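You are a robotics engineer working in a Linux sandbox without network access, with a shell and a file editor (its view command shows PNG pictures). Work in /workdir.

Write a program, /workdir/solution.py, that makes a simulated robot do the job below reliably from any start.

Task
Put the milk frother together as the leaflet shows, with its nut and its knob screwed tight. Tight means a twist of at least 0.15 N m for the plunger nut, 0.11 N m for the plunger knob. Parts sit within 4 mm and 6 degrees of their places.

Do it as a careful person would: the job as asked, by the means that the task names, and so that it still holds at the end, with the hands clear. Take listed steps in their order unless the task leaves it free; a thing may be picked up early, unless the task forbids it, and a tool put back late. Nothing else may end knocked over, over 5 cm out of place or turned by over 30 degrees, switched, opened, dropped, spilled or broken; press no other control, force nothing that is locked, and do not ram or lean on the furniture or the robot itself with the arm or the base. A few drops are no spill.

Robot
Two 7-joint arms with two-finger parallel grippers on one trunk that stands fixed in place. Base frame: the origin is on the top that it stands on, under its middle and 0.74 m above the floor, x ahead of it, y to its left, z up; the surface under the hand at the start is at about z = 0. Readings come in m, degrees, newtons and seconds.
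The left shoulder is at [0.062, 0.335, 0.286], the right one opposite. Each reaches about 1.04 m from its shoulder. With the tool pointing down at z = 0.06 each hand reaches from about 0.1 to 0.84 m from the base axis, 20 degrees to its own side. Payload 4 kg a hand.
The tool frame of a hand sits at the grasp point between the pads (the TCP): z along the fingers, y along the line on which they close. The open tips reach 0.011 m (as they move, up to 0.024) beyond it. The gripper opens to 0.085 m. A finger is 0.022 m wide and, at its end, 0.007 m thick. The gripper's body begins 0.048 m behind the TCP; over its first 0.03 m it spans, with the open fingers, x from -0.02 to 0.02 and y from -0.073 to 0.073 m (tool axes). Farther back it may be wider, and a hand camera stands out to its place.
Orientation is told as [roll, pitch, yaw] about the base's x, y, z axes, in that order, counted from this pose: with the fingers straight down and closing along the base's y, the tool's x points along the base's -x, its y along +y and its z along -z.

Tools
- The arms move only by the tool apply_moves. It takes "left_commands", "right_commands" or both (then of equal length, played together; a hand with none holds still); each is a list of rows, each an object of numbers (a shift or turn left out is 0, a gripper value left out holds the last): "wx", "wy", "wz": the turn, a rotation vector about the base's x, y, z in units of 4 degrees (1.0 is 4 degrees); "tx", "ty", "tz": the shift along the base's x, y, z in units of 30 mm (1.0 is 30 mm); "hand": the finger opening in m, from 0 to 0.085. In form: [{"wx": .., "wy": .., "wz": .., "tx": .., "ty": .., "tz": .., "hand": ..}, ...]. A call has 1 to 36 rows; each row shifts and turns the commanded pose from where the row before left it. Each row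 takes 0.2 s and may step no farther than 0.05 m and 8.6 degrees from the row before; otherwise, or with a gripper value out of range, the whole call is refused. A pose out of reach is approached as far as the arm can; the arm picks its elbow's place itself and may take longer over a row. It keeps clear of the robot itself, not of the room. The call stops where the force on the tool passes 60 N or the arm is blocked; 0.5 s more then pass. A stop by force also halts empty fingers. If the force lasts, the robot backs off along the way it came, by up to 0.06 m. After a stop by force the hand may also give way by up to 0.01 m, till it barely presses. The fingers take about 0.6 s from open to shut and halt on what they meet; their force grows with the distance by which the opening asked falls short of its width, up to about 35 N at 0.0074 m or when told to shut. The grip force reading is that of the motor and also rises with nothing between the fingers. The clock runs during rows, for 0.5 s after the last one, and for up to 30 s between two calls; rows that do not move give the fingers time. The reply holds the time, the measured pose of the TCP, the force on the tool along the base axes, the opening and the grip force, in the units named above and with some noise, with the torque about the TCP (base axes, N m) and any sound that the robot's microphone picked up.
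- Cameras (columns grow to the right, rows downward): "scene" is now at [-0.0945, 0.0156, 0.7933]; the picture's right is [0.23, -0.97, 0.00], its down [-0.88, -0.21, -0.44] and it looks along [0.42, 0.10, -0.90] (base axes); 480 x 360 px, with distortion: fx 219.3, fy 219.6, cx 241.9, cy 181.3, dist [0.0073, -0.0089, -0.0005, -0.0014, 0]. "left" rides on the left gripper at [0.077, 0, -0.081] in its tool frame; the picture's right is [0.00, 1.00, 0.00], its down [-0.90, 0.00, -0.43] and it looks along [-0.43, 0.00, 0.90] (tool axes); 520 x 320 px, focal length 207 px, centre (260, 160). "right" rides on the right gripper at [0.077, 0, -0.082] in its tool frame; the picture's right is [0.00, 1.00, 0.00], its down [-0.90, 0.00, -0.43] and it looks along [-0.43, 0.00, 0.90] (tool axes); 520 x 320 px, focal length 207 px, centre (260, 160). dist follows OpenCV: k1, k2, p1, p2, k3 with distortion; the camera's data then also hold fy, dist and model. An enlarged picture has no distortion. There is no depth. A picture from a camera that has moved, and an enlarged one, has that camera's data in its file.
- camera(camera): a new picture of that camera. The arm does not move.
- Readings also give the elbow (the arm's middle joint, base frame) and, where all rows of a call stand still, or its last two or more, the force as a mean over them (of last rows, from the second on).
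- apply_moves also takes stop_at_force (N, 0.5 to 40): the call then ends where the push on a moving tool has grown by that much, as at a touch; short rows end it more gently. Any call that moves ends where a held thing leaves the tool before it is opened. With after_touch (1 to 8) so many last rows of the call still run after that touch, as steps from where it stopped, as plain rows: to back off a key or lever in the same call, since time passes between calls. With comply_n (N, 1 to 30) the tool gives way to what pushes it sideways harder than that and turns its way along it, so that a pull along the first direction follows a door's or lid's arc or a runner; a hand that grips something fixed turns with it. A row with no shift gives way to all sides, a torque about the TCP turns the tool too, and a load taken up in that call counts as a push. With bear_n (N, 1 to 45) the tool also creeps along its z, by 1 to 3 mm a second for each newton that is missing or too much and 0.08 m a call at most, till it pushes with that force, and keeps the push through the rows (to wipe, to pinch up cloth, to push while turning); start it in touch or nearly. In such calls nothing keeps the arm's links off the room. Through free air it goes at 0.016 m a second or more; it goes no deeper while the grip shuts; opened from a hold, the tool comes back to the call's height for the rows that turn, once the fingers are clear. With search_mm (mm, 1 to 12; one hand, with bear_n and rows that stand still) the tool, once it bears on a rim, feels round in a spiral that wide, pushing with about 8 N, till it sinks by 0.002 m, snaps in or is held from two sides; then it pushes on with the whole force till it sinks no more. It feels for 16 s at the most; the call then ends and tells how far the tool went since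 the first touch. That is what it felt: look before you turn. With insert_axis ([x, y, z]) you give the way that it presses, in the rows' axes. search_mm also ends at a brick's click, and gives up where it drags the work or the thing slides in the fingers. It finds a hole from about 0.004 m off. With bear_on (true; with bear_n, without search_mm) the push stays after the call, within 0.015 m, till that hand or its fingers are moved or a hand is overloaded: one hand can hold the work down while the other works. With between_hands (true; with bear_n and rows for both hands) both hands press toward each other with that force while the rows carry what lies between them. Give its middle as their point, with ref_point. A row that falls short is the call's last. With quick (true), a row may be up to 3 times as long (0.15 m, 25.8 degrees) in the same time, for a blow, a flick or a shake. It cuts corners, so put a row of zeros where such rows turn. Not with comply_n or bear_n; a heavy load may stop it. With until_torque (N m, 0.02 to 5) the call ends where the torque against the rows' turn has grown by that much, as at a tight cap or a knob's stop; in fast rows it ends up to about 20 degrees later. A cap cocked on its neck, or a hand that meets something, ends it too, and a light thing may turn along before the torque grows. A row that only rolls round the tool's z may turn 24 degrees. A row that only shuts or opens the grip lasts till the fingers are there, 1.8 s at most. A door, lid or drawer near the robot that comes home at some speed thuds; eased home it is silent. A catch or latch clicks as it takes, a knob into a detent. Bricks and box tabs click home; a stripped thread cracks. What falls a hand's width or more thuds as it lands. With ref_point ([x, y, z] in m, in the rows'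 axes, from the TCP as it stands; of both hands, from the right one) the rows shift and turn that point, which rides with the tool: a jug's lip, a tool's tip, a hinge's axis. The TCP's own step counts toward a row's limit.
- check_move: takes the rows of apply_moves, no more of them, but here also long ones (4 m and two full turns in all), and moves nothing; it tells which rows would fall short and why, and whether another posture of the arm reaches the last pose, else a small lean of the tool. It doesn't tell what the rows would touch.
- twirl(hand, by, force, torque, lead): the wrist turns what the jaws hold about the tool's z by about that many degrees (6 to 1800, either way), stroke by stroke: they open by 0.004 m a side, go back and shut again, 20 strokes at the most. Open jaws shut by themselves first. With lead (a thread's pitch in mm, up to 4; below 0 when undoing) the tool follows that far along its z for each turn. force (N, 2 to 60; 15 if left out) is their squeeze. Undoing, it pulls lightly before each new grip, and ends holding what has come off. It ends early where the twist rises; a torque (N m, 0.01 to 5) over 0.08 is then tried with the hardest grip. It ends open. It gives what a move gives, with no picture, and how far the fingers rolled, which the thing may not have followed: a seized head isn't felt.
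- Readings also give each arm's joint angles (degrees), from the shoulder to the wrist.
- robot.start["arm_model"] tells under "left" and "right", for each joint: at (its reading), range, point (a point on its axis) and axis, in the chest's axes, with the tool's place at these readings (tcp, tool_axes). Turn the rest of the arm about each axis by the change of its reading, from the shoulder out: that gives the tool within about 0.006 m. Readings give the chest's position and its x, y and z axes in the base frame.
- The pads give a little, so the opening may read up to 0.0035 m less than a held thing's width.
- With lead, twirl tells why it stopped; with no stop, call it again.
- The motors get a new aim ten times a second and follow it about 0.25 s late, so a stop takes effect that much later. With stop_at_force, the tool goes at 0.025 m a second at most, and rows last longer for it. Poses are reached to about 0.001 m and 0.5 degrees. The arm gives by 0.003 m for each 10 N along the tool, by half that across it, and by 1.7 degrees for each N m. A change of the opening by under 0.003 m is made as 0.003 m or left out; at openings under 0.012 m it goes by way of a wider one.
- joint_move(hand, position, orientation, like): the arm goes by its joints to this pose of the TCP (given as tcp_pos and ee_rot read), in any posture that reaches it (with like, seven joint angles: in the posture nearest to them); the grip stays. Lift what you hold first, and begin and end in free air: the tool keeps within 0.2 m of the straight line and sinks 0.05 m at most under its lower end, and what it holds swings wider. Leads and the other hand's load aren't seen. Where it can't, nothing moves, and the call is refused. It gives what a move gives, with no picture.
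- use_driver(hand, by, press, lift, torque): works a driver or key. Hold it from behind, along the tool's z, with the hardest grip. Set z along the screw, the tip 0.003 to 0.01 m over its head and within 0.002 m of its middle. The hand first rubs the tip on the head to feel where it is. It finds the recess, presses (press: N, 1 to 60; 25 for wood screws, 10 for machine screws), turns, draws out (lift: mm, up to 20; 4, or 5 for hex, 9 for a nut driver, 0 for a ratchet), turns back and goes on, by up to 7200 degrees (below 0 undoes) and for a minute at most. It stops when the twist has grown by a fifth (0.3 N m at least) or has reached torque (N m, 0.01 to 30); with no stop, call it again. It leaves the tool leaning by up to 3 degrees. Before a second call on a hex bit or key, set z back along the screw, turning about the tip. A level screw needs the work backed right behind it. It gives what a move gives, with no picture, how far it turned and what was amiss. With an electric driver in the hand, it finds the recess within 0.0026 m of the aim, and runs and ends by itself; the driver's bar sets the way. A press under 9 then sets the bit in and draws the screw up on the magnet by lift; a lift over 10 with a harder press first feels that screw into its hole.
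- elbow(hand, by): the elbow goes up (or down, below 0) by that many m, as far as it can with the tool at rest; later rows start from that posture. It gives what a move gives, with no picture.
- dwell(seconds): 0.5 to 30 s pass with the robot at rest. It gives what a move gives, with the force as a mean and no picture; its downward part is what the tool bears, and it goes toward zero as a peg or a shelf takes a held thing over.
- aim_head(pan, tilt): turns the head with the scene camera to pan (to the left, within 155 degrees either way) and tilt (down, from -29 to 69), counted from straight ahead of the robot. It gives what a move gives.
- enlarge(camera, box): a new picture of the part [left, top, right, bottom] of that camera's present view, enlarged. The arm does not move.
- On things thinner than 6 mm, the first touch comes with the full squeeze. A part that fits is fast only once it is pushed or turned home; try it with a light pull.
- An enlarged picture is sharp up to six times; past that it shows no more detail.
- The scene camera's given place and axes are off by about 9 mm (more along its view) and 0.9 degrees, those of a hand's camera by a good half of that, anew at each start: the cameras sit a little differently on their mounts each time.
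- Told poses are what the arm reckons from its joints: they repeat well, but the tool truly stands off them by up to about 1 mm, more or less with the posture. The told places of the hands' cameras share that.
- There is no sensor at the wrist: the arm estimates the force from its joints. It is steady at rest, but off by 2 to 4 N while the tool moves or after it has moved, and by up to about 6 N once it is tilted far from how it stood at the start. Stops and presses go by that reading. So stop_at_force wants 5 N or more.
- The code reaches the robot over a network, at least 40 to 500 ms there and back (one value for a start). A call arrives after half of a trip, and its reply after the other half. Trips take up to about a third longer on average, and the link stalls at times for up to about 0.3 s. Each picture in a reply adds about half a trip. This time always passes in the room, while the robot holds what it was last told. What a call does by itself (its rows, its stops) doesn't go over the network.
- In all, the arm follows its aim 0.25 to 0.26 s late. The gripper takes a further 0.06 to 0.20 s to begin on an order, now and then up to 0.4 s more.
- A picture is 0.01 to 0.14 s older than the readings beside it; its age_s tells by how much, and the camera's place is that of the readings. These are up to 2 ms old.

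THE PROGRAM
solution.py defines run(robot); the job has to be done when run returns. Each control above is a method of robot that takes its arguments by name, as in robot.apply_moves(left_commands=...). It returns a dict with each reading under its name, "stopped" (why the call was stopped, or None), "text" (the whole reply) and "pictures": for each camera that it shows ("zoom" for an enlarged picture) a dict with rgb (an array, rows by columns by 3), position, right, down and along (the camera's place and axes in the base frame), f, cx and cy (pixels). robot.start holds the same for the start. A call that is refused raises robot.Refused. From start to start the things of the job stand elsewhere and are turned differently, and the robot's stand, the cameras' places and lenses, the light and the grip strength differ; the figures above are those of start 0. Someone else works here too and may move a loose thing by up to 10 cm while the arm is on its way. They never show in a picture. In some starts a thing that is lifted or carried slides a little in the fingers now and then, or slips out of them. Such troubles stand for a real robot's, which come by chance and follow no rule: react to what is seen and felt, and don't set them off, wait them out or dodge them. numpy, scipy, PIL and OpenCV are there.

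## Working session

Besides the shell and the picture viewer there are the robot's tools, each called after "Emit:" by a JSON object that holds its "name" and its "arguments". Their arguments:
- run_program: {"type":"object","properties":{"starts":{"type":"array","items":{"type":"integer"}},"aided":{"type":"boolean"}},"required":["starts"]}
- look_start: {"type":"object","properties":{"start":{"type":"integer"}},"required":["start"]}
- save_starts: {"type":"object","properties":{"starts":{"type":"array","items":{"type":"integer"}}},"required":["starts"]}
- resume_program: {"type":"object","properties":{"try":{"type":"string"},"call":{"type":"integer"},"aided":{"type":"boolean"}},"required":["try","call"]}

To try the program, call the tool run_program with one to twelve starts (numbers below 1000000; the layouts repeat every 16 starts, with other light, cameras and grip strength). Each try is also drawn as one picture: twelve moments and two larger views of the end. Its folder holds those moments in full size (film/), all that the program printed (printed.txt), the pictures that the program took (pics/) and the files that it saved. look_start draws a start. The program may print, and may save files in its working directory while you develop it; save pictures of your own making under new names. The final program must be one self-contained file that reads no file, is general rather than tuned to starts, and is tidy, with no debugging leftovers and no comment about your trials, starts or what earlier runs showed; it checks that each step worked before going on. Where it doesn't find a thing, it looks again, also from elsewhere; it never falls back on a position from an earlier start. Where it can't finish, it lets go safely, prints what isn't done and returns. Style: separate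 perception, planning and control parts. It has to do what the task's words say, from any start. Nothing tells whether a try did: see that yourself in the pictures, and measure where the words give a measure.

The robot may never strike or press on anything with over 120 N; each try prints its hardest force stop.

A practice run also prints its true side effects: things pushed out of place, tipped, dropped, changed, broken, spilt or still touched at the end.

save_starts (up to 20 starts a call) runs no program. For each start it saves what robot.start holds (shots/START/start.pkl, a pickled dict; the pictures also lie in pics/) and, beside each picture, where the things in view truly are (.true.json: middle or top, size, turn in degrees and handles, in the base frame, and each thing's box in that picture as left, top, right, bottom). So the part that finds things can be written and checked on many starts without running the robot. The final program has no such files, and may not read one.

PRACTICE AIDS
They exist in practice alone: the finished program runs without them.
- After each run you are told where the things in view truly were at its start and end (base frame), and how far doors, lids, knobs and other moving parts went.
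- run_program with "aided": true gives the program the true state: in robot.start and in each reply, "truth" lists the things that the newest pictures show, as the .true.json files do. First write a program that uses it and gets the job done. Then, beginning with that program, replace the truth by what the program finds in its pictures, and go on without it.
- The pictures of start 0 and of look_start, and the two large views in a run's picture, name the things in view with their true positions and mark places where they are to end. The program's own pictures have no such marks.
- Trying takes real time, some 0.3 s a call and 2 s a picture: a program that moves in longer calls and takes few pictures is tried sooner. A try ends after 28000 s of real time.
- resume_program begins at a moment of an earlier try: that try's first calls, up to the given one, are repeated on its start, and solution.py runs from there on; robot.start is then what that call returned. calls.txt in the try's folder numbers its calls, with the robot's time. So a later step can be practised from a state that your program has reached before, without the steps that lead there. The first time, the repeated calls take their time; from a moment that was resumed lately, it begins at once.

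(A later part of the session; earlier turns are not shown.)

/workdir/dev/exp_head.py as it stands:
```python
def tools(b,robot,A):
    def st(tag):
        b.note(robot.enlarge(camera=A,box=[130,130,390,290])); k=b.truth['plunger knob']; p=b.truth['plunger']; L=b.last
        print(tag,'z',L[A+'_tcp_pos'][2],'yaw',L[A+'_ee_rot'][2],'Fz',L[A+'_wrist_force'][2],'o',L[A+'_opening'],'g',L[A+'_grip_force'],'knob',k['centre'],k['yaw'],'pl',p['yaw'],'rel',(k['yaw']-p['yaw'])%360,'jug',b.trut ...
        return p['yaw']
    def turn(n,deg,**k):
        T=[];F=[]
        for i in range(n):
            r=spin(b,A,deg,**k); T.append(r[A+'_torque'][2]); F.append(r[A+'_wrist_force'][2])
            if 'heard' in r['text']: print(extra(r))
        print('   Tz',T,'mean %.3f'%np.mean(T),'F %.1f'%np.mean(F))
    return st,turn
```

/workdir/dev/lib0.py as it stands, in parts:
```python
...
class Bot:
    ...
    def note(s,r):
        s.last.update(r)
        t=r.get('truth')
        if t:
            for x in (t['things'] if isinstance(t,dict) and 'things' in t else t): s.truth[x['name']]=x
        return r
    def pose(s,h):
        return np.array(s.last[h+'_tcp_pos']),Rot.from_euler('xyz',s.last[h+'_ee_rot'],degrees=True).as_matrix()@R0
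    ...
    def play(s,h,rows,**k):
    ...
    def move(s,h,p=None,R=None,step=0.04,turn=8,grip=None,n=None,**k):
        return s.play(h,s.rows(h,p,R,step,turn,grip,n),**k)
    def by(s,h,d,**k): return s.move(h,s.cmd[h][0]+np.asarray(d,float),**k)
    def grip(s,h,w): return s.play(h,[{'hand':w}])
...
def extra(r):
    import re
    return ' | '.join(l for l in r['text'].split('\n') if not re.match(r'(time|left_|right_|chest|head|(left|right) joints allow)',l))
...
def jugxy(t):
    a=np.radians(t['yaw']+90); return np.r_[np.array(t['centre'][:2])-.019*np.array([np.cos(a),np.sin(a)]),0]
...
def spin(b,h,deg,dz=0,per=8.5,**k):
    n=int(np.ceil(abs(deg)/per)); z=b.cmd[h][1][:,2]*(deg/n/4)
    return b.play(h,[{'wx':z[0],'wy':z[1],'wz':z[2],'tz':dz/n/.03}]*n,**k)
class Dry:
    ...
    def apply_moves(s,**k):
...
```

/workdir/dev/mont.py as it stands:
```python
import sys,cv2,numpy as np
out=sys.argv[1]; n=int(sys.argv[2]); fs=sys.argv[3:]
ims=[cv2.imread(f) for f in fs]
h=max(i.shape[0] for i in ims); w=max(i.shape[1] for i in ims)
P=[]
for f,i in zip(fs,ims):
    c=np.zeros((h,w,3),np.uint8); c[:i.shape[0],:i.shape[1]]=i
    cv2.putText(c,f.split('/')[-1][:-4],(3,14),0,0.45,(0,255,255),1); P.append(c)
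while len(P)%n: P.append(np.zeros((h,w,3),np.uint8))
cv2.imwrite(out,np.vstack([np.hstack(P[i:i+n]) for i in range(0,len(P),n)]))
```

Emit:
{"name": "resume_program", "arguments": {"try": "016_start4", "call": 404, "aided": true}}

```text
start 4: the program ran to its end; ended at 963 s after 209 calls; force stops 0; side effects: fr knob is still touched; picture: runs/017_start4/film.png
truly, at the start (base frame, m): frother jug middle [0.329, 0.135, 0.063], turned -135.0 degrees; plunger middle [0.419, 0.179, 0.085], turned -135.0 degrees; coarse sieve middle [0.483, 0.243, 0.016], turned -135.0 degrees; fine sieve middle [0.437, 0.322, 0.016], turned 56.0 degrees; sieve spacer middle [0.365, 0.294, 0.016], turned 131.0 degrees; frother lid middle [0.275, 0.032, 0.024], turned -101.0 degrees; plunger nut middle [0.24, -0.062, 0.017], turned -123.0 degrees; plunger knob middle [0.137, -0.082, 0.013], turned 140.0 degrees; frother leaflet middle [0.514, -0.048, 0.133], turned -141.0 degrees; green board middle [0.315, 0.148, 0.005], turned -135.0 degrees
truly, at the end (base frame, m): frother jug middle [0.331, 0.135, 0.063], turned -136.0 degrees; plunger middle [0.453, 0.259, 0.085], turned 24.0 degrees; coarse sieve middle [0.454, 0.26, 0.019], turned -15.0 degrees; fine sieve middle [0.454, 0.26, 0.041], turned -179.0 degrees; frother lid middle [0.455, 0.26, 0.074], turned 115.0 degrees; plunger knob middle [0.453, 0.259, 0.163], turned 158.0 degrees; green board middle [0.317, 0.148, 0.005], turned -135.0 degrees; frother leaflet middle [0.514, -0.048, 0.133], turned -141.0 degrees
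24996524))
time: 708.9
left_tcp_pos: [0.4502, 0.2607, 0.1638]
left_ee_rot: [-0.5, -0.8, 4.2]
left_wrist_force: [-1.2, 1.4, 8.0]
left_mean force: [-1.15, 1.33, 8.03]
left_torque: [-0.14, 0.13, 0.12]
left_opening: 0.0293
left_grip_force: 23.8
left_joint angles: [-17.0, 26.1, -36.6, 108.3, 19.4, 50.9, 146.8]
left_elbow: [0.2322, 0.3891, 0.6659]
right_tcp_pos: [0.3301, -0.2201, 0.3994]
right_ee_rot: [0.0, -0.1, -0.3]
right_wrist_force: [-1.3, 1.2, 1.4]
right_mean force: [-1.27, 1.15, 1.42]
right_torque: [-0.24, -0.28, 0.15]
right_opening: 0.0496
right_grip_force: 0.0
right_joint angles: [20.6, -3.1, -1.2, 92.5, 0.0, 90.5, 157.9]
right_elbow: [0.0408, -0.3431, 0.7061]
chest position: [0.0, 0.0003, 0.2858]
chest axes: [[1.0, 0.0, 0.0001], [0.0, 1.0, 0.0001], [-0.0001, -0.0001, 1.0]]
head pan, tilt: [27.2, 62.0]
 z 0.1638 yaw 4.2 Fz 8.0 o 0.0293 g 23.8 knob [0.451, 0.261, 0.164] -132.0 pl 84.0 rel 144.0 jug -136.0 q7 146.8
stroke z 0.1659 yaw 1.4 Fz 6.3 o 0.0288 g 23.7 knob [0.45, 0.26, 0.164] -71.0 pl 36.0 rel 253.0 jug -136.0 q7 148.9
free (np.float64(0.05200000000000001), np.float64(0.003999999999999998))
no press z 0.165 yaw -79.8 Fz -0.2 o 0.0295 g 23.8 knob [0.451, 0.26, 0.164] -82.0 pl 28.0 rel 250.0 jug -136.0 q7 -94.6
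(np.float64(0.029500000000000005), np.float64(0.005894913061275798))
press z 0.1648 yaw -99.5 Fz 7.5 o 0.0295 g 23.6 knob [0.451, 0.26, 0.164] -102.0 pl 28.0 rel 230.0 jug -136.0 q7 -77.6
(np.float64(-0.0045), np.float64(0.0049749371855331))
wedge z 0.1895 yaw -99.5 Fz 1.2 o 0.028 g 22.9 knob [0.451, 0.26, 0.164] -102.0 pl 28.0 rel 230.0 jug -136.0 q7 -79.1
wedge z 0.1894 yaw -119.2 Fz 5.6 o 0.028 g 23.1 knob [0.452, 0.26, 0.163] -121.0 pl 25.0 rel 214.0 jug -136.0 q7 -61.6
(np.float64(0.009500000000000001), np.float64(0.0038405728739343043)) 
wedge z 0.1894 yaw -139.4 Fz 9.6 o 0.028 g 23.3 knob [0.452, 0.26, 0.163] -142.0 pl 25.0 rel 193.0 jug -136.0 q7 -43.3
(np.float64(-0.041), np.float64(0.0030000000000000005)) 
wedge z 0.1893 yaw -159.3 Fz 11.9 o 0.028 g 23.0 knob [0.452, 0.26, 0.163] -162.0 pl 25.0 rel 173.0 jug -136.0 q7 -25.0
(np.float64(0.04650000000000001), np.float64(0.005722761571129799)) 
wedge z 0.1892 yaw -179.4 Fz 17.7 o 0.028 g 22.7 knob [0.452, 0.26, 0.163] 178.0 pl 25.0 rel 153.0 jug -136.0 q7 -6.7
(np.float64(0.042), np.float64(0.004)) 
wedge z 0.189 yaw 160.5 Fz 19.8 o 0.028 g 23.3 knob [0.453, 0.26, 0.163] 158.0 pl 25.0 rel 133.0 jug -136.0 q7 11.3
(np.float64(-0.017000000000000005), np.float64(0.005567764362830022))
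```

```bash
cd /workdir; tail -2 runs/017_start4/calls.txt; cat dev/exp_head.py - <<'EOF' | dev/x.sh
def run(robot):
    b=Bot(robot); A,B='left','right'; b.note(robot.dwell(seconds=.5)); b.cmd={h:b.pose(h) for h in(A,B)}
    st,turn=tools(b,robot,A); S=np.array([.4525,.26,0])
    st('')
    b.grip(A,.04); y=st('open'); 
    for i in range(5):
        k=b.truth['plunger knob']['centre']; S=np.array([k[0],k[1],0])
        b.grip(A,.04); b.move(A,S+[0,0,k[2]+.012]); spin(b,A,-150-b.last[A+'_joint angles'][6]); b.grip(A,0); b.by(A,[0,0,-.004]); st('grip')
        for j in range(3):
            spin(b,A,100,dz=-.0003); y2=st('stroke'); 
            if abs((y2-y+180)%360-180)>35: break
            y=y2
        else: continue
        break
    k=b.truth['plunger knob']['centre']; S=np.array([k[0],k[1],0]); zc=k[2]-.002
    b.grip(A,.04); b.move(A,S+[0,0,zc+.024+.006]); spin(b,A,-150-b.last[A+'_joint angles'][6]); b.grip(A,.02); st('wedge')
    for i in range(7):
        b.play(A,[{'tz':-.002/.03},{}]); turn(8,4); st('wedge')
EOF
```

```text
612 962.0 s dwell
613 963.2 s dwell
```

Emit:
{"name": "resume_program", "arguments": {"try": "017_start4", "call": 613, "aided": true}}

```text
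start 4: the program ran to its end; ended at 1078 s after 101 calls; force stops 0; side effects: fr knob is still touched; picture: runs/018_start4/film.png
truly, at the start (base frame, m): frother jug middle [0.329, 0.135, 0.063], turned -135.0 degrees; plunger middle [0.419, 0.179, 0.085], turned -135.0 degrees; coarse sieve middle [0.483, 0.243, 0.016], turned -135.0 degrees; fine sieve middle [0.437, 0.322, 0.016], turned 56.0 degrees; sieve spacer middle [0.365, 0.294, 0.016], turned 131.0 degrees; frother lid middle [0.275, 0.032, 0.024], turned -101.0 degrees; plunger nut middle [0.24, -0.062, 0.017], turned -123.0 degrees; plunger knob middle [0.137, -0.082, 0.013], turned 140.0 degrees; frother leaflet middle [0.514, -0.048, 0.133], turned -141.0 degrees; green board middle [0.315, 0.148, 0.005], turned -135.0 degrees
truly, at the end (base frame, m): frother jug middle [0.331, 0.135, 0.063], turned -136.0 degrees; plunger middle [0.449, 0.262, 0.085], turned 108.0 degrees; coarse sieve middle [0.449, 0.263, 0.019], turned 68.0 degrees; fine sieve middle [0.449, 0.263, 0.041], turned -96.0 degrees; frother lid middle [0.45, 0.262, 0.074], turned -160.0 degrees; plunger knob middle [0.449, 0.262, 0.162], turned 167.0 degrees; green board middle [0.317, 0.148, 0.005], turned -135.0 degrees; frother leaflet middle [0.514, -0.048, 0.133], turned -141.0 degrees
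 160.4 Fz 20.2 o 0.028 g 23.6 knob [0.453, 0.259, 0.163] 158.0 pl 24.0 rel 134.0 jug -136.0 q7 11.3
open z 0.1888 yaw 160.4 Fz 2.2 o 0.0396 g 0.0 knob [0.453, 0.259, 0.163] 158.0 pl 24.0 rel 134.0 jug -136.0 q7 11.3
grip z 0.1654 yaw -38.6 Fz 9.1 o 0.0288 g 23.7 knob [0.453, 0.259, 0.163] 158.0 pl 24.0 rel 134.0 jug -136.0 q7 -129.4
stroke z 0.1653 yaw -138.2 Fz 5.8 o 0.0288 g 23.7 knob [0.452, 0.258, 0.163] 59.0 pl 23.0 rel 36.0 jug -136.0 q7 -42.9
stroke z 0.1643 yaw 121.4 Fz 3.6 o 0.0288 g 23.8 knob [0.451, 0.26, 0.163] -41.0 pl 23.0 rel 296.0 jug -136.0 q7 44.0
stroke z 0.1634 yaw 21.6 Fz 4.4 o 0.0288 g 24.0 knob [0.453, 0.26, 0.163] -141.0 pl 14.0 rel 205.0 jug -136.0 q7 130.8
grip z 0.1661 yaw -57.1 Fz 10.0 o 0.0293 g 23.9 knob [0.453, 0.26, 0.162] -140.0 pl 14.0 rel 206.0 jug -136.0 q7 -113.9
stroke z 0.1654 yaw -157.1 Fz 7.3 o 0.0293 g 23.7 knob [0.451, 0.259, 0.162] 122.0 pl 9.0 rel 113.0 jug -136.0 q7 -26.7
stroke z 0.1642 yaw 102.9 Fz 5.4 o 0.0284 g 24.0 knob [0.451, 0.261, 0.162] 29.0 pl -43.0 rel 72.0 jug -136.0 q7 60.1
wedge z 0.182 yaw -46.4 Fz 0.3 o 0.0288 g 23.5 knob [0.45, 0.26, 0.162] 29.0 pl -43.0 rel 72.0 jug -136.0 q7 -128.5
   Tz [0.1, 0.19, 0.06, 0.12, 0.04, 0.09, 0.01, 0.08] mean 0.086 F 5.3
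wedge z 0.1817 yaw -78.3 Fz 4.4 o 0.0288 g 23.1 knob [0.45, 0.26, 0.162] -4.0 pl -72.0 rel 68.0 jug -136.0 q7 -99.8
   Tz [0.11, -0.08, 0.11, 0.14, -0.08, 0.09, 0.02, 0.14] mean 0.056 F 7.8
wedge z 0.181 yaw -110.0 Fz 8.0 o 0.0288 g 23.2 knob [0.45, 0.26, 0.162] -35.0 pl -99.0 rel 64.0 jug -136.0 q7 -71.1
   Tz [0.23, 0.21, 0.09, 0.22, 0.13, 0.08, 0.12, 0.11] mean 0.149 F 9.3
wedge z 0.1791 yaw -142.4 Fz 10.2 o 0.0288 g 23.3 knob [0.449, 0.26, 0.162] -67.0 pl -128.0 rel 61.0 jug -136.0 q7 -41.7
   Tz [0.11, 0.06, 0.15, 0.15, 0.04, 0.21, 0.1, 0.13] mean 0.119 F 9.9
wedge z 0.1767 yaw -174.2 Fz 9.0 o 0.0288 g 23.6 knob [0.449, 0.261, 0.162] -98.0 pl -158.0 rel 60.0 jug -136.0 q7 -14.0
   Tz [0.07, 0.14, 0.16, 0.14, 0.1, 0.1, 0.07, 0.13] mean 0.114 F 9.8
wedge z 0.1748 yaw 153.6 Fz 10.2 o 0.0288 g 23.2 knob [0.449, 0.262, 0.162] -130.0 pl 171.0 rel 59.0 jug -136.0 q7 14.4
   Tz [0.08, 0.11, 0.22, 0.15, 0.04, 0.14, 0.03, 0.18] mean 0.119 F 9.9
wedge z 0.1729 yaw 121.7 Fz 11.0 o 0.0288 g 23.1 knob [0.449, 0.262, 0.162] -161.0 pl 139.0 rel 60.0 jug -136.0 q7 42.5
   Tz [0.17, 0.13, 0.18, 0.13, 0.09, 0.16, 0.04, 0.18] mean 0.135 F 10.2
wedge z 0.1705 yaw 89.8 Fz 9.2 o 0.0288 g 22.9 knob [0.449, 0.262, 0.162] 167.0 pl 108.0 rel 59.0 jug -136.0 q7 70.1
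```

```bash
cd /workdir; tail -1 runs/018_start4/calls.txt; cat dev/exp_head.py - <<'EOF' | dev/x.sh
def run(robot):
    b=Bot(robot); A,B='left','right'; b.note(robot.apply_moves(left_commands=[{'hand':.04}])); b.note(robot.dwell(seconds=.5)); b.cmd={h:b.pose(h) for h in(A,B)}
    st,turn=tools(b,robot,A); st('')
    k=b.truth['plunger knob']['centre']; S=np.array([k[0],k[1],0]); zc=k[2]-.002
    def wedge(w0,fmax,zc,S):
        b.grip(A,.04); b.move(A,S+[0,0,zc+.024+.014]); spin(b,A,-100-b.last[A+'_joint angles'][6]); b.grip(A,w0); F=[]
        for i in range(14):
            r=b.play(A,[{'tz':-.0015/.03},{}]); F.append((round(r[A+'_tcp_pos'][2]-.024-zc,4),r[A+'_wrist_force'][2],r[A+'_opening'],r[A+'_grip_force']))
            if r[A+'_wrist_force'][2]>fmax: break
        print(w0,F); st('wedge')
        turn(8,5); st('turned'); turn(8,5); st('turned'); print(extra(b.last))
        spin(b,A,-70); st('back')
    wedge(.022,18,zc,S)
    wedge(.019,22,zc,S)
    # into the jug
    b.grip(A,.04); k=b.truth['plunger knob']['centre']; S=np.array([k[0],k[1],0]); b.move(A,S+[0,0,zc+.012]); b.grip(A,0)
    J=jugxy(b.truth['frother jug']); z=zc+.012
    b.move(A,S+[0,0,z+.125],step=.02); b.move(A,J+[0,0,z+.125],step=.03); b.move(A,J+[0,0,z+.02],step=.01); b.move(A,J+[0,0,z-.005],step=.002,stop_at_force=6); st('in jug')
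    b.grip(A,.04); b.cmd[A]=b.pose(A); st('open'); k=b.truth['plunger knob']['centre']; S=np.array([k[0],k[1],0]); zc=k[2]-.002
    wedge(.021,20,zc,S)
    wedge(.018,28,zc,S)
EOF
```

```text
714 1077.9 s enlarge
```

Emit:
{"name": "resume_program", "arguments": {"try": "018_start4", "call": 714, "aided": true}}

```text
start 4: the program ran to its end; ended at 1242 s after 151 calls; force stops 0; side effects: fr knob is still touched; picture: runs/019_start4/film.png
truly, at the start (base frame, m): frother jug middle [0.329, 0.135, 0.063], turned -135.0 degrees; plunger middle [0.419, 0.179, 0.085], turned -135.0 degrees; coarse sieve middle [0.483, 0.243, 0.016], turned -135.0 degrees; fine sieve middle [0.437, 0.322, 0.016], turned 56.0 degrees; sieve spacer middle [0.365, 0.294, 0.016], turned 131.0 degrees; frother lid middle [0.275, 0.032, 0.024], turned -101.0 degrees; plunger nut middle [0.24, -0.062, 0.017], turned -123.0 degrees; plunger knob middle [0.137, -0.082, 0.013], turned 140.0 degrees; frother leaflet middle [0.514, -0.048, 0.133], turned -141.0 degrees; green board middle [0.315, 0.148, 0.005], turned -135.0 degrees
truly, at the end (base frame, m): frother jug middle [0.331, 0.131, 0.062], turned -143.0 degrees; plunger middle [0.321, 0.145, 0.089], turned 66.0 degrees; frother lid middle [0.32, 0.145, 0.12], turned 162.0 degrees; plunger knob middle [0.321, 0.145, 0.166], turned 152.0 degrees; green board middle [0.317, 0.148, 0.005], turned -135.0 degrees; frother leaflet middle [0.514, -0.048, 0.133], turned -141.0 degrees
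e is now the measured one
back z 0.1803 yaw -125.2 Fz 1.9 o 0.0176 g 0.2 knob [0.472, 0.277, 0.163] 129.0 pl 77.0 rel 52.0 jug -136.0 q7 -60.4
STOPPED stopped in row 11 (left hand): the force on the tool changed by as much as was asked; the commanded pose now lies on the row's line, as far along as the tool got
in jug z 0.1763 yaw -125.4 Fz 2.9 o 0.0288 g 23.5 knob [0.317, 0.146, 0.166] 131.0 pl 79.0 rel 52.0 jug -136.0 q7 -92.0
open z 0.1763 yaw -125.4 Fz 2.8 o 0.0396 g 0.0 knob [0.317, 0.147, 0.166] 131.0 pl 79.0 rel 52.0 jug -136.0 q7 -92.0
0.021 [(0.0129, 1.7, 0.0209, 0.0), (0.0109, 2.4, 0.0209, 0.2), (0.0103, 5.0, 0.0211, 1.1), (0.0101, 7.5, 0.0211, 1.0), (0.0098, 8.6, 0.0216, 1.3), (0.0094, 12.4, 0.0224, 2.9), (0.0092, 14.6, 0.0228, 3.8), (0.009, 16.7, 0.0228, 3.9), (0.0088, 18.2, 0.0232, 4.6), (0.0085, 24.3, 0.0237, 5.4)]
wedge z 0.1965 yaw -117.5 Fz 24.3 o 0.0237 g 5.4 knob [0.318, 0.145, 0.166] 131.0 pl 79.0 rel 52.0 jug -136.0 q7 -100.1
   Tz [0.11, -0.03, 0.02, 0.0, 0.23, 0.14, 0.23, 0.22] mean 0.115 F 20.1
turned z 0.1956 yaw -157.0 Fz 20.0 o 0.0256 g 13.2 knob [0.322, 0.145, 0.166] 116.0 pl 67.0 rel 49.0 jug -141.0 q7 -61.4
   Tz [0.05, 0.24, 0.19, 0.21, 0.09, 0.11, 0.16, 0.03] mean 0.135 F 20.9
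turned z 0.1957 yaw 162.9 Fz 21.5 o 0.0244 g 10.5 knob [0.322, 0.145, 0.166] 114.0 pl 65.0 rel 49.0 jug -142.0 q7 -22.7
2.00 times; it has an f, cx and cy of its own
back z 0.1956 yaw -127.6 Fz 18.4 o 0.0252 g 11.8 knob [0.322, 0.145, 0.166] 123.0 pl 66.0 rel 57.0 jug -141.0 q7 -90.2
0.018 [(0.0141, 4.2, 0.0183, 0.2), (0.0137, 6.5, 0.0188, 0.3), (0.0136, 8.7, 0.0188, 0.2), (0.0134, 13.1, 0.0196, 1.2), (0.0129, 15.2, 0.02, 1.8), (0.013, 15.9, 0.0192, 3.1), (0.0126, 17.9, 0.0192, 4.0), (0.0124, 22.5, 0.0196, 4.5), (0.0123, 25.0, 0.02, 4.7), (0.0123, 27.5, 0.02, 6.1), (0.0121, 31.5, 0.0204, 6.3)]
wedge z 0.2001 yaw -116.7 Fz 31.5 o 0.0204 g 6.3 knob [0.321, 0.145, 0.166] 125.0 pl 68.0 rel 57.0 jug -141.0 q7 -100.6
   Tz [0.09, 0.07, 0.03, 0.17, 0.22, 0.22, 0.06, 0.12] mean 0.122 F 30.7
turned z 0.1997 yaw -156.4 Fz 31.6 o 0.0224 g 9.6 knob [0.321, 0.144, 0.166] 123.0 pl 67.0 rel 56.0 jug -142.0 q7 -62.2
   Tz [0.15, 0.11, 0.31, 0.11, 0.14, 0.19, 0.01, 0.12] mean 0.142 F 30.4
turned z 0.1998 yaw 163.5 Fz 29.4 o 0.0228 g 10.0 knob [0.321, 0.145, 0.166] 122.0 pl 66.0 rel 56.0 jug -143.0 q7 -23.1
2.00 times; it has an f, cx and cy of its own
back z 0.1996 yaw -127.1 Fz 31.1 o 0.0228 g 10.1 knob [0.321, 0.145, 0.166] 152.0 pl 66.0 rel 86.0 jug -143.0 q7 -91.0
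```

```bash
cd /workdir; head -24 runs/019_start4/printed.txt | cut -c1-420
```

```text
 z 0.1708 yaw 89.7 Fz 1.0 o 0.0396 g 0.0 knob [0.449, 0.262, 0.162] 167.0 pl 108.0 rel 59.0 jug -136.0 q7 70.3
0.022 [(0.0107, 2.4, 0.022, 1.3), (0.0104, 5.7, 0.022, 0.8), (0.0096, 7.5, 0.0224, 1.2), (0.0094, 10.5, 0.0228, 2.2), (0.0091, 12.3, 0.0228, 2.2), (0.0089, 16.5, 0.0237, 2.6), (0.0087, 18.9, 0.0237, 3.4)]
wedge z 0.1927 yaw -98.7 Fz 18.9 o 0.0237 g 3.4 knob [0.45, 0.262, 0.162] 167.0 pl 107.0 rel 60.0 jug -136.0 q7 -85.1
   Tz [0.11, -0.09, 0.1, 0.1, 0.18, 0.16, 0.14, 0.14] mean 0.105 F 16.6
turned z 0.1921 yaw -138.4 Fz 16.1 o 0.0244 g 5.7 knob [0.456, 0.265, 0.162] 152.0 pl 92.0 rel 60.0 jug -136.0 q7 -48.9
   Tz [0.15, 0.09, 0.12, 0.01, 0.13, 0.01, 0.01, 0.1] mean 0.077 F 15.0
turned z 0.1917 yaw -178.5 Fz 15.2 o 0.0244 g 5.9 knob [0.463, 0.263, 0.162] 138.0 pl 79.0 rel 59.0 jug -136.0 q7 -12.6
2.00 times; it has an f, cx and cy of its own
back z 0.192 yaw -108.9 Fz 12.8 o 0.0232 g 4.5 knob [0.46, 0.275, 0.163] 157.0 pl 98.0 rel 59.0 jug -136.0 q7 -75.8
0.019 [(0.0127, 6.1, 0.02, 1.0), (0.0147, 10.7, 0.0144, 11.1), (0.0119, 10.5, 0.0204, 3.6), (0.0118, 12.3, 0.0204, 4.1), (0.0115, 14.2, 0.0209, 4.7), (0.0112, 15.5, 0.0211, 5.6), (0.011, 17.3, 0.0211, 5.7), (0.0106, 20.7, 0.0216, 5.7), (0.0104, 21.9, 0.0216, 6.0), (0.0098, 25.0, 0.022, 7.0)]
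wedge z 0.1938 yaw -84.6 Fz 25.0 o 0.022 g 7.0 knob [0.458, 0.272, 0.162] 157.0 pl 98.0 rel 59.0 jug -136.0 q7 -98.3
   Tz [0.12, 0.1, 0.04, 0.08, 0.24, 0.15, 0.31, 0.26] mean 0.163 F 23.4
turned z 0.1922 yaw -124.1 Fz 24.1 o 0.0237 g 11.9 knob [0.459, 0.27, 0.162] 146.0 pl 94.0 rel 52.0 jug -136.0 q7 -62.1
   Tz [0.19, 0.11, 0.16, 0.05, 0.19, 0.17, 0.16, 0.11] mean 0.143 F 23.6
turned z 0.1918 yaw -164.2 Fz 23.3 o 0.0224 g 9.8 knob [0.468, 0.268, 0.162] 129.0 pl 77.0 rel 52.0 jug -136.0 q7 -25.9
2.00 times; it has an f, cx and cy of its own
STOPPED stopped in row 6 (left hand): the held thing left the tool; the commanded pose is now the measured one
back z 0.1803 yaw -125.2 Fz 1.9 o 0.0176 g 0.2 knob [0.472, 0.277, 0.163] 129.0 pl 77.0 rel 52.0 jug -136.0 q7 -60.4
STOPPED stopped in row 11 (left hand): the force on the tool changed by as much as was asked; the commanded pose now lies on the row's line, as far along as the tool got
in jug z 0.1763 yaw -125.4 Fz 2.9 o 0.0288 g 23.5 knob [0.317, 0.146, 0.166] 131.0 pl 79.0 rel 52.0 jug -136.0 q7 -92.0
open z 0.1763 yaw -125.4 Fz 2.8 o 0.0396 g 0.0 knob [0.317, 0.147, 0.166] 131.0 pl 79.0 rel 52.0 jug -136.0 q7 -92.0
0.021 [(0.0129, 1.7, 0.0209, 0.0), (0.0109, 2.4, 0.0209, 0.2), (0.0103, 5.0, 0.0211, 1.1), (0.0101, 7.5, 0.0211, 1.0), (0.0098, 8.6, 0.0216, 1.3), (0.0094, 12.4, 0.0224, 2.9), (0.0092, 14.6, 0.0228, 3.8), (0.009, 16.7, 0.0228, 3.9), (0.0088, 18.2, 0.0232, 4.6), (0.0085, 24.3, 0.0237, 5.4)]
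wedge z 0.1965 yaw -117.5 Fz 24.3 o 0.0237 g 5.4 knob [0.318, 0.145, 0.166] 131.0 pl 79.0 rel 52.0 jug -136.0 q7 -100.1
   Tz [0.11, -0.03, 0.02, 0.0, 0.23, 0.14, 0.23, 0.22] mean 0.115 F 20.1
```

View /workdir/runs/019_start4/film.png

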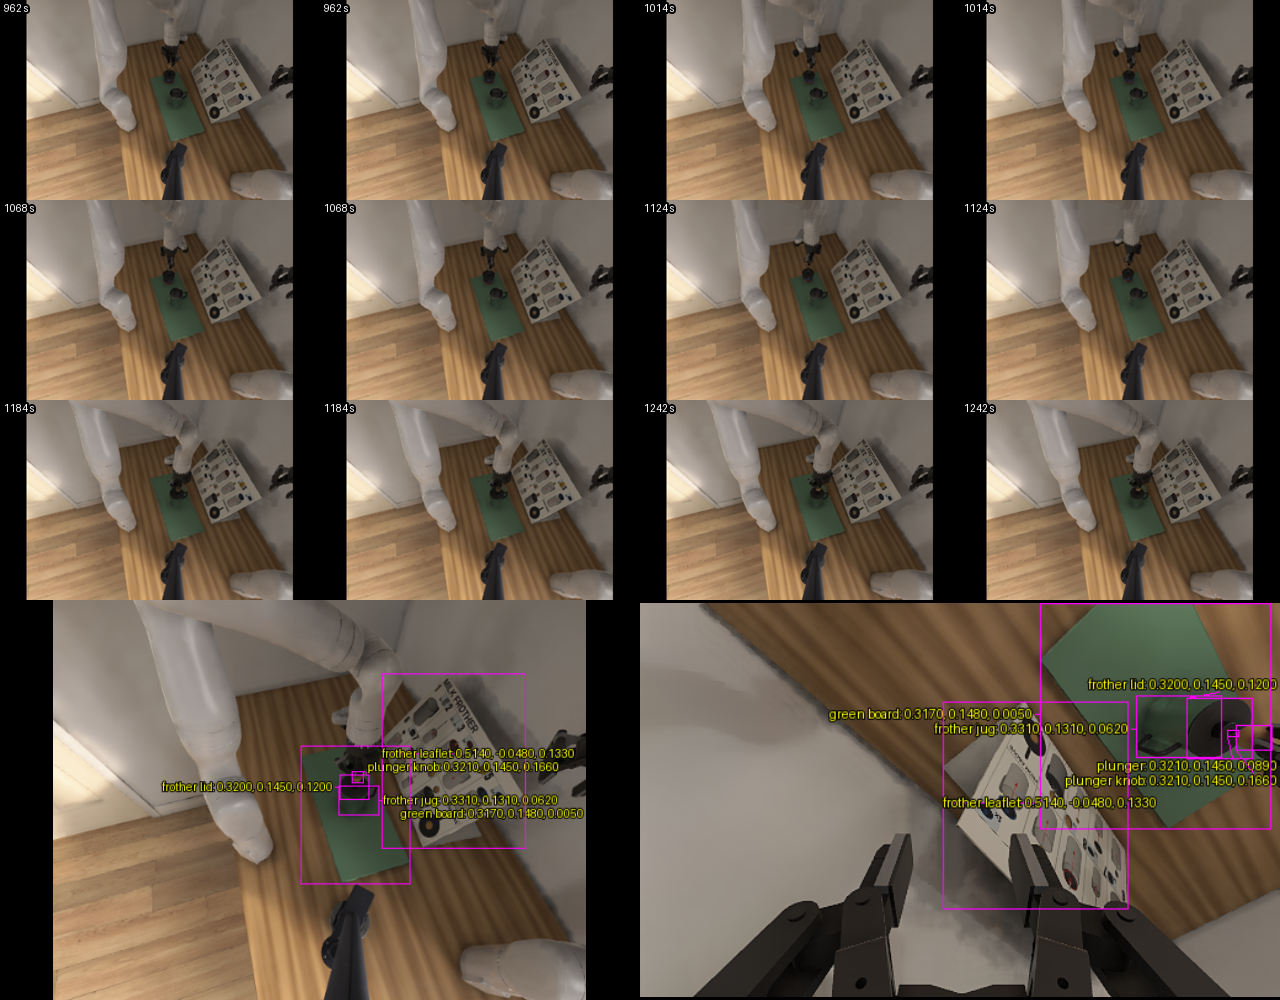

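```bash
cd /workdir; tail -1 runs/019_start4/calls.txt; cat dev/exp_head.py - <<'EOF' | dev/x.sh
def run(robot):
    b=Bot(robot); A,B='left','right'; b.note(robot.apply_moves(left_commands=[{'tz':.45},{'hand':.04}])); b.note(robot.dwell(seconds=.5)); b.cmd={h:b.pose(h) for h in(A,B)}
    st,turn=tools(b,robot,A); st('')
    def wedge(h,f,w0=.015):
        b.grip(A,.04); st('open'); k=b.truth['plunger knob']['centre']; S=np.array([k[0],k[1],0]); zc=.164
        b.move(A,S+[0,0,zc+.024+h]); spin(b,A,-60-b.last[A+'_joint angles'][6]); z=b.pose(A)[0][2]; b.by(A,[0,0,zc+.024+h-z]); r=b.grip(A,w0); F=[]
        F.append((round(r[A+'_tcp_pos'][2]-.024-zc,4),r[A+'_wrist_force'][2],r[A+'_opening'],r[A+'_grip_force']))
        for i in range(2):
            r=b.play(A,[{'tz':-f/2400/2/.03/2}]*2+[{}]); F.append((round(r[A+'_tcp_pos'][2]-.024-zc,4),r[A+'_wrist_force'][2],r[A+'_opening'],r[A+'_grip_force']))
        print(h,f,F); st('wedge')
        turn(5,5); st('turned'); turn(4,5); st('turned'); print(b.last[A+'_wrist_force'])
        k=b.truth['plunger knob']; rel=(k['yaw']-b.truth['plunger']['yaw'])%360
        spin(b,A,-(70-rel)-3); st('back'); b.by(A,[0,0,f/2400])
    wedge(.004,16)
    wedge(.0055,20)
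    wedge(.007,22)
    wedge(.0025,16)
    wedge(.0055,28)
EOF
```

```text
865 1241.9 s enlarge
```

Emit:
{"name": "resume_program", "arguments": {"try": "019_start4", "call": 865, "aided": true}}

```text
start 4: the program ran to its end; ended at 1349 s after 118 calls; force stops 0; side effects: fr knob is still touched; picture: runs/020_start4/film.png
truly, at the start (base frame, m): frother jug middle [0.329, 0.135, 0.063], turned -135.0 degrees; plunger middle [0.419, 0.179, 0.085], turned -135.0 degrees; coarse sieve middle [0.483, 0.243, 0.016], turned -135.0 degrees; fine sieve middle [0.437, 0.322, 0.016], turned 56.0 degrees; sieve spacer middle [0.365, 0.294, 0.016], turned 131.0 degrees; frother lid middle [0.275, 0.032, 0.024], turned -101.0 degrees; plunger nut middle [0.24, -0.062, 0.017], turned -123.0 degrees; plunger knob middle [0.137, -0.082, 0.013], turned 140.0 degrees; frother leaflet middle [0.514, -0.048, 0.133], turned -141.0 degrees; green board middle [0.315, 0.148, 0.005], turned -135.0 degrees
truly, at the end (base frame, m): frother jug middle [0.332, 0.122, 0.063], turned -163.0 degrees; plunger middle [0.326, 0.142, 0.092], turned 3.0 degrees; coarse sieve middle [0.326, 0.141, 0.027], turned -37.0 degrees; frother lid middle [0.326, 0.141, 0.121], turned 140.0 degrees; plunger knob middle [0.326, 0.142, 0.17], turned 73.0 degrees; green board middle [0.317, 0.148, 0.005], turned -135.0 degrees; frother leaflet middle [0.514, -0.048, 0.133], turned -141.0 degrees
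7 o 0.0267 g 23.8 knob [0.324, 0.143, 0.166] 105.0 pl 55.0 rel 50.0 jug -152.0 q7 -39.9
open z 0.1943 yaw 179.9 Fz 0.5 o 0.04 g 0.1 knob [0.321, 0.144, 0.166] 106.0 pl 55.0 rel 51.0 jug -152.0 q7 -39.7
0.007 22 [(0.0065, 1.5, 0.0267, 24.0), (0.0064, 10.9, 0.0267, 23.8), (0.0066, 20.2, 0.0267, 23.6)]
wedge z 0.1946 yaw -159.9 Fz 20.2 o 0.0267 g 23.6 knob [0.322, 0.143, 0.166] 106.0 pl 55.0 rel 51.0 jug -152.0 q7 -59.7
   Tz [0.12, 0.15, 0.14, 0.19, 0.23] mean 0.166 F 19.6
turned z 0.1943 yaw 175.8 Fz 19.4 o 0.0267 g 24.0 knob [0.325, 0.142, 0.166] 82.0 pl 34.0 rel 48.0 jug -153.0 q7 -36.0
   Tz [0.19, 0.23, 0.13, 0.26] mean 0.203 F 18.4
turned z 0.1945 yaw 155.8 Fz 19.8 o 0.0267 g 23.3 knob [0.325, 0.141, 0.166] 63.0 pl 15.0 rel 48.0 jug -155.0 q7 -17.2
[2.2, 3.9, 19.8]
back z 0.1946 yaw 180.0 Fz 21.0 o 0.0267 g 23.9 knob [0.325, 0.142, 0.166] 87.0 pl 15.0 rel 72.0 jug -155.0 q7 -40.9
open z 0.1951 yaw -179.8 Fz 1.1 o 0.0405 g 0.0 knob [0.324, 0.142, 0.166] 87.0 pl 15.0 rel 72.0 jug -155.0 q7 -40.3
0.0025 16 [(0.0022, 2.2, 0.0284, 23.4), (0.0021, 9.5, 0.0284, 23.7), (0.0021, 16.5, 0.0284, 24.5)]
wedge z 0.1901 yaw -160.5 Fz 16.5 o 0.0284 g 24.5 knob [0.325, 0.141, 0.166] 87.0 pl 15.0 rel 72.0 jug -155.0 q7 -59.0
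   Tz [0.01, 0.16, 0.21, 0.06, 0.15] mean 0.118 F 15.6
turned z 0.1896 yaw 175.0 Fz 15.5 o 0.028 g 23.9 knob [0.326, 0.142, 0.166] 68.0 pl 11.0 rel 57.0 jug -158.0 q7 -36.1
   Tz [0.16, 0.18, 0.13, 0.12] mean 0.147 F 15.1
turned z 0.1897 yaw 155.0 Fz 14.5 o 0.028 g 23.9 knob [0.327, 0.14, 0.166] 50.0 pl 0.0 rel 50.0 jug -161.0 q7 -16.9
[0.7, 3.0, 14.5]
back z 0.1893 yaw 176.9 Fz 15.3 o 0.028 g 23.8 knob [0.327, 0.14, 0.166] 71.0 pl 14.0 rel 57.0 jug -160.0 q7 -38.0
open z 0.1912 yaw 177.6 Fz 0.8 o 0.04 g 0.0 knob [0.325, 0.142, 0.166] 72.0 pl 15.0 rel 57.0 jug -160.0 q7 -38.2
0.0055 28 [(0.0058, 1.5, 0.0272, 23.8), (0.0057, 15.3, 0.0272, 24.4), (0.0056, 27.5, 0.0272, 23.2)]
wedge z 0.1936 yaw -160.7 Fz 27.5 o 0.0272 g 23.2 knob [0.326, 0.141, 0.166] 72.0 pl 15.0 rel 57.0 jug -160.0 q7 -58.6
   Tz [0.13, 0.13, 0.16, 0.29, 0.19] mean 0.180 F 23.6
turned z 0.1916 yaw 174.8 Fz 20.7 o 0.028 g 24.0 knob [0.328, 0.141, 0.166] 57.0 pl 9.0 rel 48.0 jug -163.0 q7 -35.6
   Tz [0.17, 0.17, 0.18, 0.37] mean 0.223 F 19.7
turned z 0.1901 yaw 154.8 Fz 19.5 o 0.028 g 23.4 knob [0.328, 0.14, 0.166] 50.0 pl 1.0 rel 49.0 jug -163.0 q7 -16.7
[-1.1, 1.0, 19.5]
back z 0.19 yaw 178.1 Fz 18.3 o 0.028 g 23.0 knob [0.328, 0.14, 0.166] 73.0 pl 3.0 rel 70.0 jug -163.0 q7 -39.4
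```

```bash
cd /workdir; cat runs/020_start4/printed.txt | cut -c1-260
```

```text
 z 0.1989 yaw -127.1 Fz 0.3 o 0.0405 g 0.0 knob [0.319, 0.146, 0.166] 151.0 pl 66.0 rel 85.0 jug -143.0 q7 -91.1
open z 0.199 yaw -127.1 Fz 0.3 o 0.0405 g 0.0 knob [0.319, 0.146, 0.166] 151.0 pl 66.0 rel 85.0 jug -143.0 q7 -91.1
0.004 16 [(0.0047, -0.1, 0.0276, 23.5), (0.0046, 6.0, 0.0276, 23.7), (0.0046, 16.7, 0.0276, 24.4)]
wedge z 0.1926 yaw -158.1 Fz 16.7 o 0.0276 g 24.4 knob [0.32, 0.146, 0.166] 151.0 pl 66.0 rel 85.0 jug -143.0 q7 -60.8
   Tz [0.06, 0.04, 0.03, 0.02, 0.09] mean 0.048 F 15.9
turned z 0.1922 yaw 177.3 Fz 13.8 o 0.0276 g 24.0 knob [0.322, 0.145, 0.166] 128.0 pl 63.0 rel 65.0 jug -143.0 q7 -37.6
   Tz [0.27, 0.16, 0.29, 0.16] mean 0.220 F 14.4
turned z 0.1919 yaw 157.1 Fz 15.2 o 0.0272 g 23.6 knob [0.323, 0.144, 0.166] 111.0 pl 55.0 rel 56.0 jug -147.0 q7 -18.1
[0.4, 3.0, 15.2]
back z 0.1919 yaw 173.5 Fz 13.1 o 0.0272 g 23.9 knob [0.323, 0.144, 0.166] 127.0 pl 57.0 rel 70.0 jug -147.0 q7 -34.4
open z 0.1922 yaw 173.6 Fz 0.2 o 0.04 g 0.0 knob [0.321, 0.145, 0.166] 127.0 pl 57.0 rel 70.0 jug -147.0 q7 -33.8
0.0055 20 [(0.0053, 1.7, 0.0267, 23.9), (0.0053, 11.2, 0.0267, 23.8), (0.0052, 20.2, 0.0267, 24.3)]
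wedge z 0.1932 yaw -160.1 Fz 20.2 o 0.0267 g 24.3 knob [0.321, 0.144, 0.166] 127.0 pl 57.0 rel 70.0 jug -147.0 q7 -59.0
   Tz [0.1, 0.15, 0.24, 0.18, 0.26] mean 0.186 F 18.7
turned z 0.1928 yaw 175.3 Fz 18.5 o 0.0267 g 23.7 knob [0.324, 0.143, 0.166] 103.0 pl 49.0 rel 54.0 jug -151.0 q7 -35.1
   Tz [0.21, 0.29, 0.16, 0.19] mean 0.213 F 17.4
turned z 0.1926 yaw 155.4 Fz 16.5 o 0.0272 g 23.9 knob [0.324, 0.143, 0.166] 83.0 pl 35.0 rel 48.0 jug -152.0 q7 -16.4
[0.0, 2.9, 16.5]
back z 0.1924 yaw 179.5 Fz 14.7 o 0.0267 g 23.8 knob [0.324, 0.143, 0.166] 105.0 pl 55.0 rel 50.0 jug -152.0 q7 -39.9
open z 0.1943 yaw 179.9 Fz 0.5 o 0.04 g 0.1 knob [0.321, 0.144, 0.166] 106.0 pl 55.0 rel 51.0 jug -152.0 q7 -39.7
0.007 22 [(0.0065, 1.5, 0.0267, 24.0), (0.0064, 10.9, 0.0267, 23.8), (0.0066, 20.2, 0.0267, 23.6)]
wedge z 0.1946 yaw -159.9 Fz 20.2 o 0.0267 g 23.6 knob [0.322, 0.143, 0.166] 106.0 pl 55.0 rel 51.0 jug -152.0 q7 -59.7
   Tz [0.12, 0.15, 0.14, 0.19, 0.23] mean 0.166 F 19.6
turned z 0.1943 yaw 175.8 Fz 19.4 o 0.0267 g 24.0 knob [0.325, 0.142, 0.166] 82.0 pl 34.0 rel 48.0 jug -153.0 q7 -36.0
   Tz [0.19, 0.23, 0.13, 0.26] mean 0.203 F 18.4
turned z 0.1945 yaw 155.8 Fz 19.8 o 0.0267 g 23.3 knob [0.325, 0.141, 0.166] 63.0 pl 15.0 rel 48.0 jug -155.0 q7 -17.2
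[2.2, 3.9, 19.8]
back z 0.1946 yaw 180.0 Fz 21.0 o 0.0267 g 23.9 knob [0.325, 0.142, 0.166] 87.0 pl 15.0 rel 72.0 jug -155.0 q7 -40.9
open z 0.1951 yaw -179.8 Fz 1.1 o 0.0405 g 0.0 knob [0.324, 0.142, 0.166] 87.0 pl 15.0 rel 72.0 jug -155.0 q7 -40.3
0.0025 16 [(0.0022, 2.2, 0.0284, 23.4), (0.0021, 9.5, 0.0284, 23.7), (0.0021, 16.5, 0.0284, 24.5)]
wedge z 0.1901 yaw -160.5 Fz 16.5 o 0.0284 g 24.5 knob [0.325, 0.141, 0.166] 87.0 pl 15.0 rel 72.0 jug -155.0 q7 -59.0
   Tz [0.01, 0.16, 0.21, 0.06, 0.15] mean 0.118 F 15.6
turned z 0.1896 yaw 175.0 Fz 15.5 o 0.028 g 23.9 knob [0.326, 0.142, 0.166] 68.0 pl 11.0 rel 57.0 jug -158.0 q7 -36.1
   Tz [0.16, 0.18, 0.13, 0.12] mean 0.147 F 15.1
turned z 0.1897 yaw 155.0 Fz 14.5 o 0.028 g 23.9 knob [0.327, 0.14, 0.166] 50.0 pl 0.0 rel 50.0 jug -161.0 q7 -16.9
[0.7, 3.0, 14.5]
back z 0.1893 yaw 176.9 Fz 15.3 o 0.028 g 23.8 knob [0.327, 0.14, 0.166] 71.0 pl 14.0 rel 57.0 jug -160.0 q7 -38.0
open z 0.1912 yaw 177.6 Fz 0.8 o 0.04 g 0.0 knob [0.325, 0.142, 0.166] 72.0 pl 15.0 rel 57.0 jug -160.0 q7 -38.2
0.0055 28 [(0.0058, 1.5, 0.0272, 23.8), (0.0057, 15.3, 0.0272, 24.4), (0.0056, 27.5, 0.0272, 23.2)]
wedge z 0.1936 yaw -160.7 Fz 27.5 o 0.0272 g 23.2 knob [0.326, 0.141, 0.166] 72.0 pl 15.0 rel 57.0 jug -160.0 q7 -58.6
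   Tz [0.13, 0.13, 0.16, 0.29, 0.19] mean 0.180 F 23.6
turned z 0.1916 yaw 174.8 Fz 20.7 o 0.028 g 24.0 knob [0.328, 0.141, 0.166] 57.0 pl 9.0 rel 48.0 jug -163.0 q7 -35.6
   Tz [0.17, 0.17, 0.18, 0.37] mean 0.223 F 19.7
turned z 0.1901 yaw 154.8 Fz 19.5 o 0.028 g 23.4 knob [0.328, 0.14, 0.166] 50.0 pl 1.0 rel 49.0 jug -163.0 q7 -16.7
[-1.1, 1.0, 19.5]
back z 0.19 yaw 178.1 Fz 18.3 o 0.028 g 23.0 knob [0.328, 0.14, 0.166] 73.0 pl 3.0 rel 70.0 jug -163.0 q7 -39.4
```

```bash
cd /workdir; ls runs/004_start1/pics/*.png runs/005_start1/pics/*.png runs/006_start4/pics/*.png runs/007_start4/pics/*.png| xargs -n1 basename | tr '\n' ' '; for r in 008 010 011 012 013; do echo == $r; sed -n '/^def run/,$p' runs/${r}_start4/solution.py; done; python dev/mont.py dev/m.png 3 $(ls runs/007_start4/pics/*.png | grep -v 000_ | head -12)
```

```text
000_left.png 000_right.png 000_scene.png 006_left.png 008_left.png 009_scene.png 011_left.png 012_zoom.png 013_zoom.png 015_left.png 016_zoom.png 017_zoom.png 018_zoom.png 000_left.png 000_right.png 000_scene.png 006_zoom.png 007_zoom.png 012_zoom.png 017_zoom.png 022_zoom.png 027_zoom.png 032_zoom.png 000_left.png 000_right.png 000_scene.png 014_left.png 016_left.png 023_left.png 031_zoom.png 034_left.png 037_zoom.png 040_zoom.png 047_zoom.png 051_left.png 053_zoom.png 057_zoom.png 065_zoom.png 069_left.png 071_zoom.png 075_zoom.png 082_zoom.png 086_left.png 088_zoom.png 092_zoom.png 000_left.png 000_right.png 000_scene.png 011_left.png 017_left.png 025_zoom.png 029_left.png 031_zoom.png 035_zoom.png 043_zoom.png 046_left.png 049_zoom.png 052_zoom.png 060_zoom.png 064_left.png 066_zoom.png 070_zoom.png 078_zoom.png 081_left.png 084_zoom.png 087_zoom.png == 008
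def run(robot):
    b=Bot(robot); A,B='left','right'; print(list(robot.start)); b.note(robot.dwell(seconds=.5)); b.cmd={h:b.pose(h) for h in(A,B)}
    J=np.array([.3158,.148,0])
    b.move(A,J+[0,0,.22],down(100)); spin(b,A,120); b.show(A)
    b.move(A,J+[0,0,.16],step=.02); b.play(A,[{}]); b.grip(A,0); b.show(A)
    b.by(A,[0,0,.08],step=.02); b.show(A); b.pic(A); tr(b,'plunger','plunger nut','fine sieve')
    R=side(52,32); N=J+[0,0,.146]
    b.grip(B,.05)
    goto(b,B,N-.06*R[:,2]+[0,0,.1],R,-25); b.show(B)
    b.move(B,N-.06*R[:,2]); b.show(B); b.pic(B); b.zoom(B,N,4); b.pic('scene')
    b.move(B,N-.015*R[:,2],step=.015); b.show(B); b.zoom(B,N,4)
    b.grip(B,0); b.show(B); b.show(A); b.zoom(B,N,4); tr(b,'plunger','plunger nut','fine sieve')
    b.by(A,[0,0,.001]); b.show(A); b.show(B)
    for i in range(4):
        spin(b,A,-60); b.show(A); b.show(B); b.zoom(B,N,4); tr(b,'plunger','plunger nut','fine sieve')
== 010
def run(robot):
    b=Bot(robot); A,B='left','right'; b.note(robot.dwell(seconds=.5)); b.cmd={h:b.pose(h) for h in(A,B)}
    J=np.array([.3158,.148,0])
    b.move(A,J+[0.03,0.1,.25],down(100)); spin(b,A,100); b.show(A)
    R=side(50,32); N=J+[0,0,.146]
    b.grip(B,.05)
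    goto(b,B,N-.06*R[:,2]+[0,0,.03],R,-25); b.show(B)
    b.move(B,N-.06*R[:,2]); b.show(B)
    b.move(A,J+[0,0,.25])
    b.move(A,J+[0,0,.16],step=.02); b.play(A,[{}]); b.grip(A,0); b.show(A)
    b.by(A,[0,0,.08],step=.02); b.show(A); b.pic(B); tr(b,'plunger','plunger nut','fine sieve')
    b.pic('scene')
    b.move(B,N-.015*R[:,2],step=.015); b.show(B); b.zoom(B,N,4)
    b.grip(B,0); b.show(B); b.show(A); b.zoom(B,N,4); tr(b,'plunger','plunger nut','fine sieve')
    b.by(A,[0,0,.001]); b.show(A); b.show(B)
    for i in range(4):
        spin(b,A,-60); b.show(A); b.show(B); b.zoom(B,N,4); tr(b,'plunger','plunger nut')
== 011
def run(robot):
    b=Bot(robot); A,B='left','right'; b.note(robot.dwell(seconds=.5)); b.cmd={h:b.pose(h) for h in(A,B)}
    N=np.array([.3158,.148,.146])
    for by in(-720,-720,-720,-200):
        r=b.note(robot.twirl(hand=A,by=by,force=30,torque=.25,lead=-1)); print(extra(r)); b.cmd[A]=b.pose(A)
        b.show(A); b.show(B); b.zoom(B,N,4); tr(b,'plunger','plunger nut','fine sieve')
    b.grip(A,0); b.show(A); b.show(B)
    for i in range(6):
        spin(b,A,-8); b.show(A); b.show(B); b.zoom(B,N,4); tr(b,'plunger','plunger nut')
== 012
def run(robot):
    b=Bot(robot); A,B='left','right'; b.note(robot.dwell(seconds=.5)); b.cmd={h:b.pose(h) for h in(A,B)}
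    N=np.array([.3158,.148,.146]); J=N*[1,1,0]
    for i in range(7):
        b.grip(A,.016); spin(b,A,160-b.last[A+'_joint angles'][6],dz=-.0003 if i else 0,per=12); b.grip(A,0); b.show(A)
        spin(b,A,-320,dz=.0009,per=12); b.show(A); b.show(B); b.zoom(B,N,4); tr(b,'plunger','plunger nut')
    b.grip(B,.05); b.by(B,-.05*b.cmd[B][1][:,2]); b.by(B,[-0.02,-.06,.1]); b.by(B,[0,-.1,0])
    z=b.pose(A)[0][2]-b.truth['plunger']['foot_top_z'][0]+.014
    b.move(A,J+[0,0,z+.004],step=.01); b.show(A)
    for i in range(11):
        b.play(A,[{'tz':-.002/.03},{},{}]); b.show(A)
    b.grip(A,.03); b.move(A,J+[0,0,.22]); b.pic(A); tr(b,'plunger','plunger nut')
== 013
def run(robot):
    b=Bot(robot); A,B='left','right'; b.note(robot.dwell(seconds=.5)); b.cmd={h:b.pose(h) for h in(A,B)}
    J=np.array([.316,.149,0]); S=np.array([.47,.26,0])
    b.by(B,[.05,-.15,.08])
    b.move(A,J+[0,0,.3]); goto(b,A,J+[0,0,.25],down(100)); b.show(A)
    b.move(A,J+[0,0,.16],step=.02); b.play(A,[{}]); b.grip(A,0)
    b.move(A,J+[0,0,.28],step=.02); b.move(A,S+[0,0,.28],step=.03); b.move(A,S+[0,0,.165],step=.02)
    b.move(A,S+[0,0,.15],step=.003,stop_at_force=6); b.by(A,[0,0,.001]); b.grip(A,.05); b.move(A,S+[0,0,.25]); b.pic(A); tr(b,'plunger','plunger nut')
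    N=np.array(b.truth['plunger nut']['centre'])+[0,0,.002]; R=side(-40,40)
    b.move(A,S+[-.05,.05,.28]); goto(b,A,N-.03*R[:,2]+[0,0,.17],R); b.show(A)
    b.move(A,N-.05*R[:,2],step=.02); b.show(A); b.pic(A)
    b.move(A,N-.013*R[:,2],step=.01); b.grip(A,0); b.show(A); b.zoom(A,N,2); tr(b,'plunger','plunger nut')
    for i in range(4):
        b.play(A,[{'tz':-.002/.03},{},{}]); b.show(A)
    for i in range(7):
        p,R=b.cmd[A]; Q=rv([0,0,1],-5); b.move(A,N+Q@(p-N),Q@R,n=2); r=b.play(A,[{},{}]); b.show(A); print(extra(r)); b.zoom(A,N,2); tr(b,'plunger','plunger nut','fine sieve')
```

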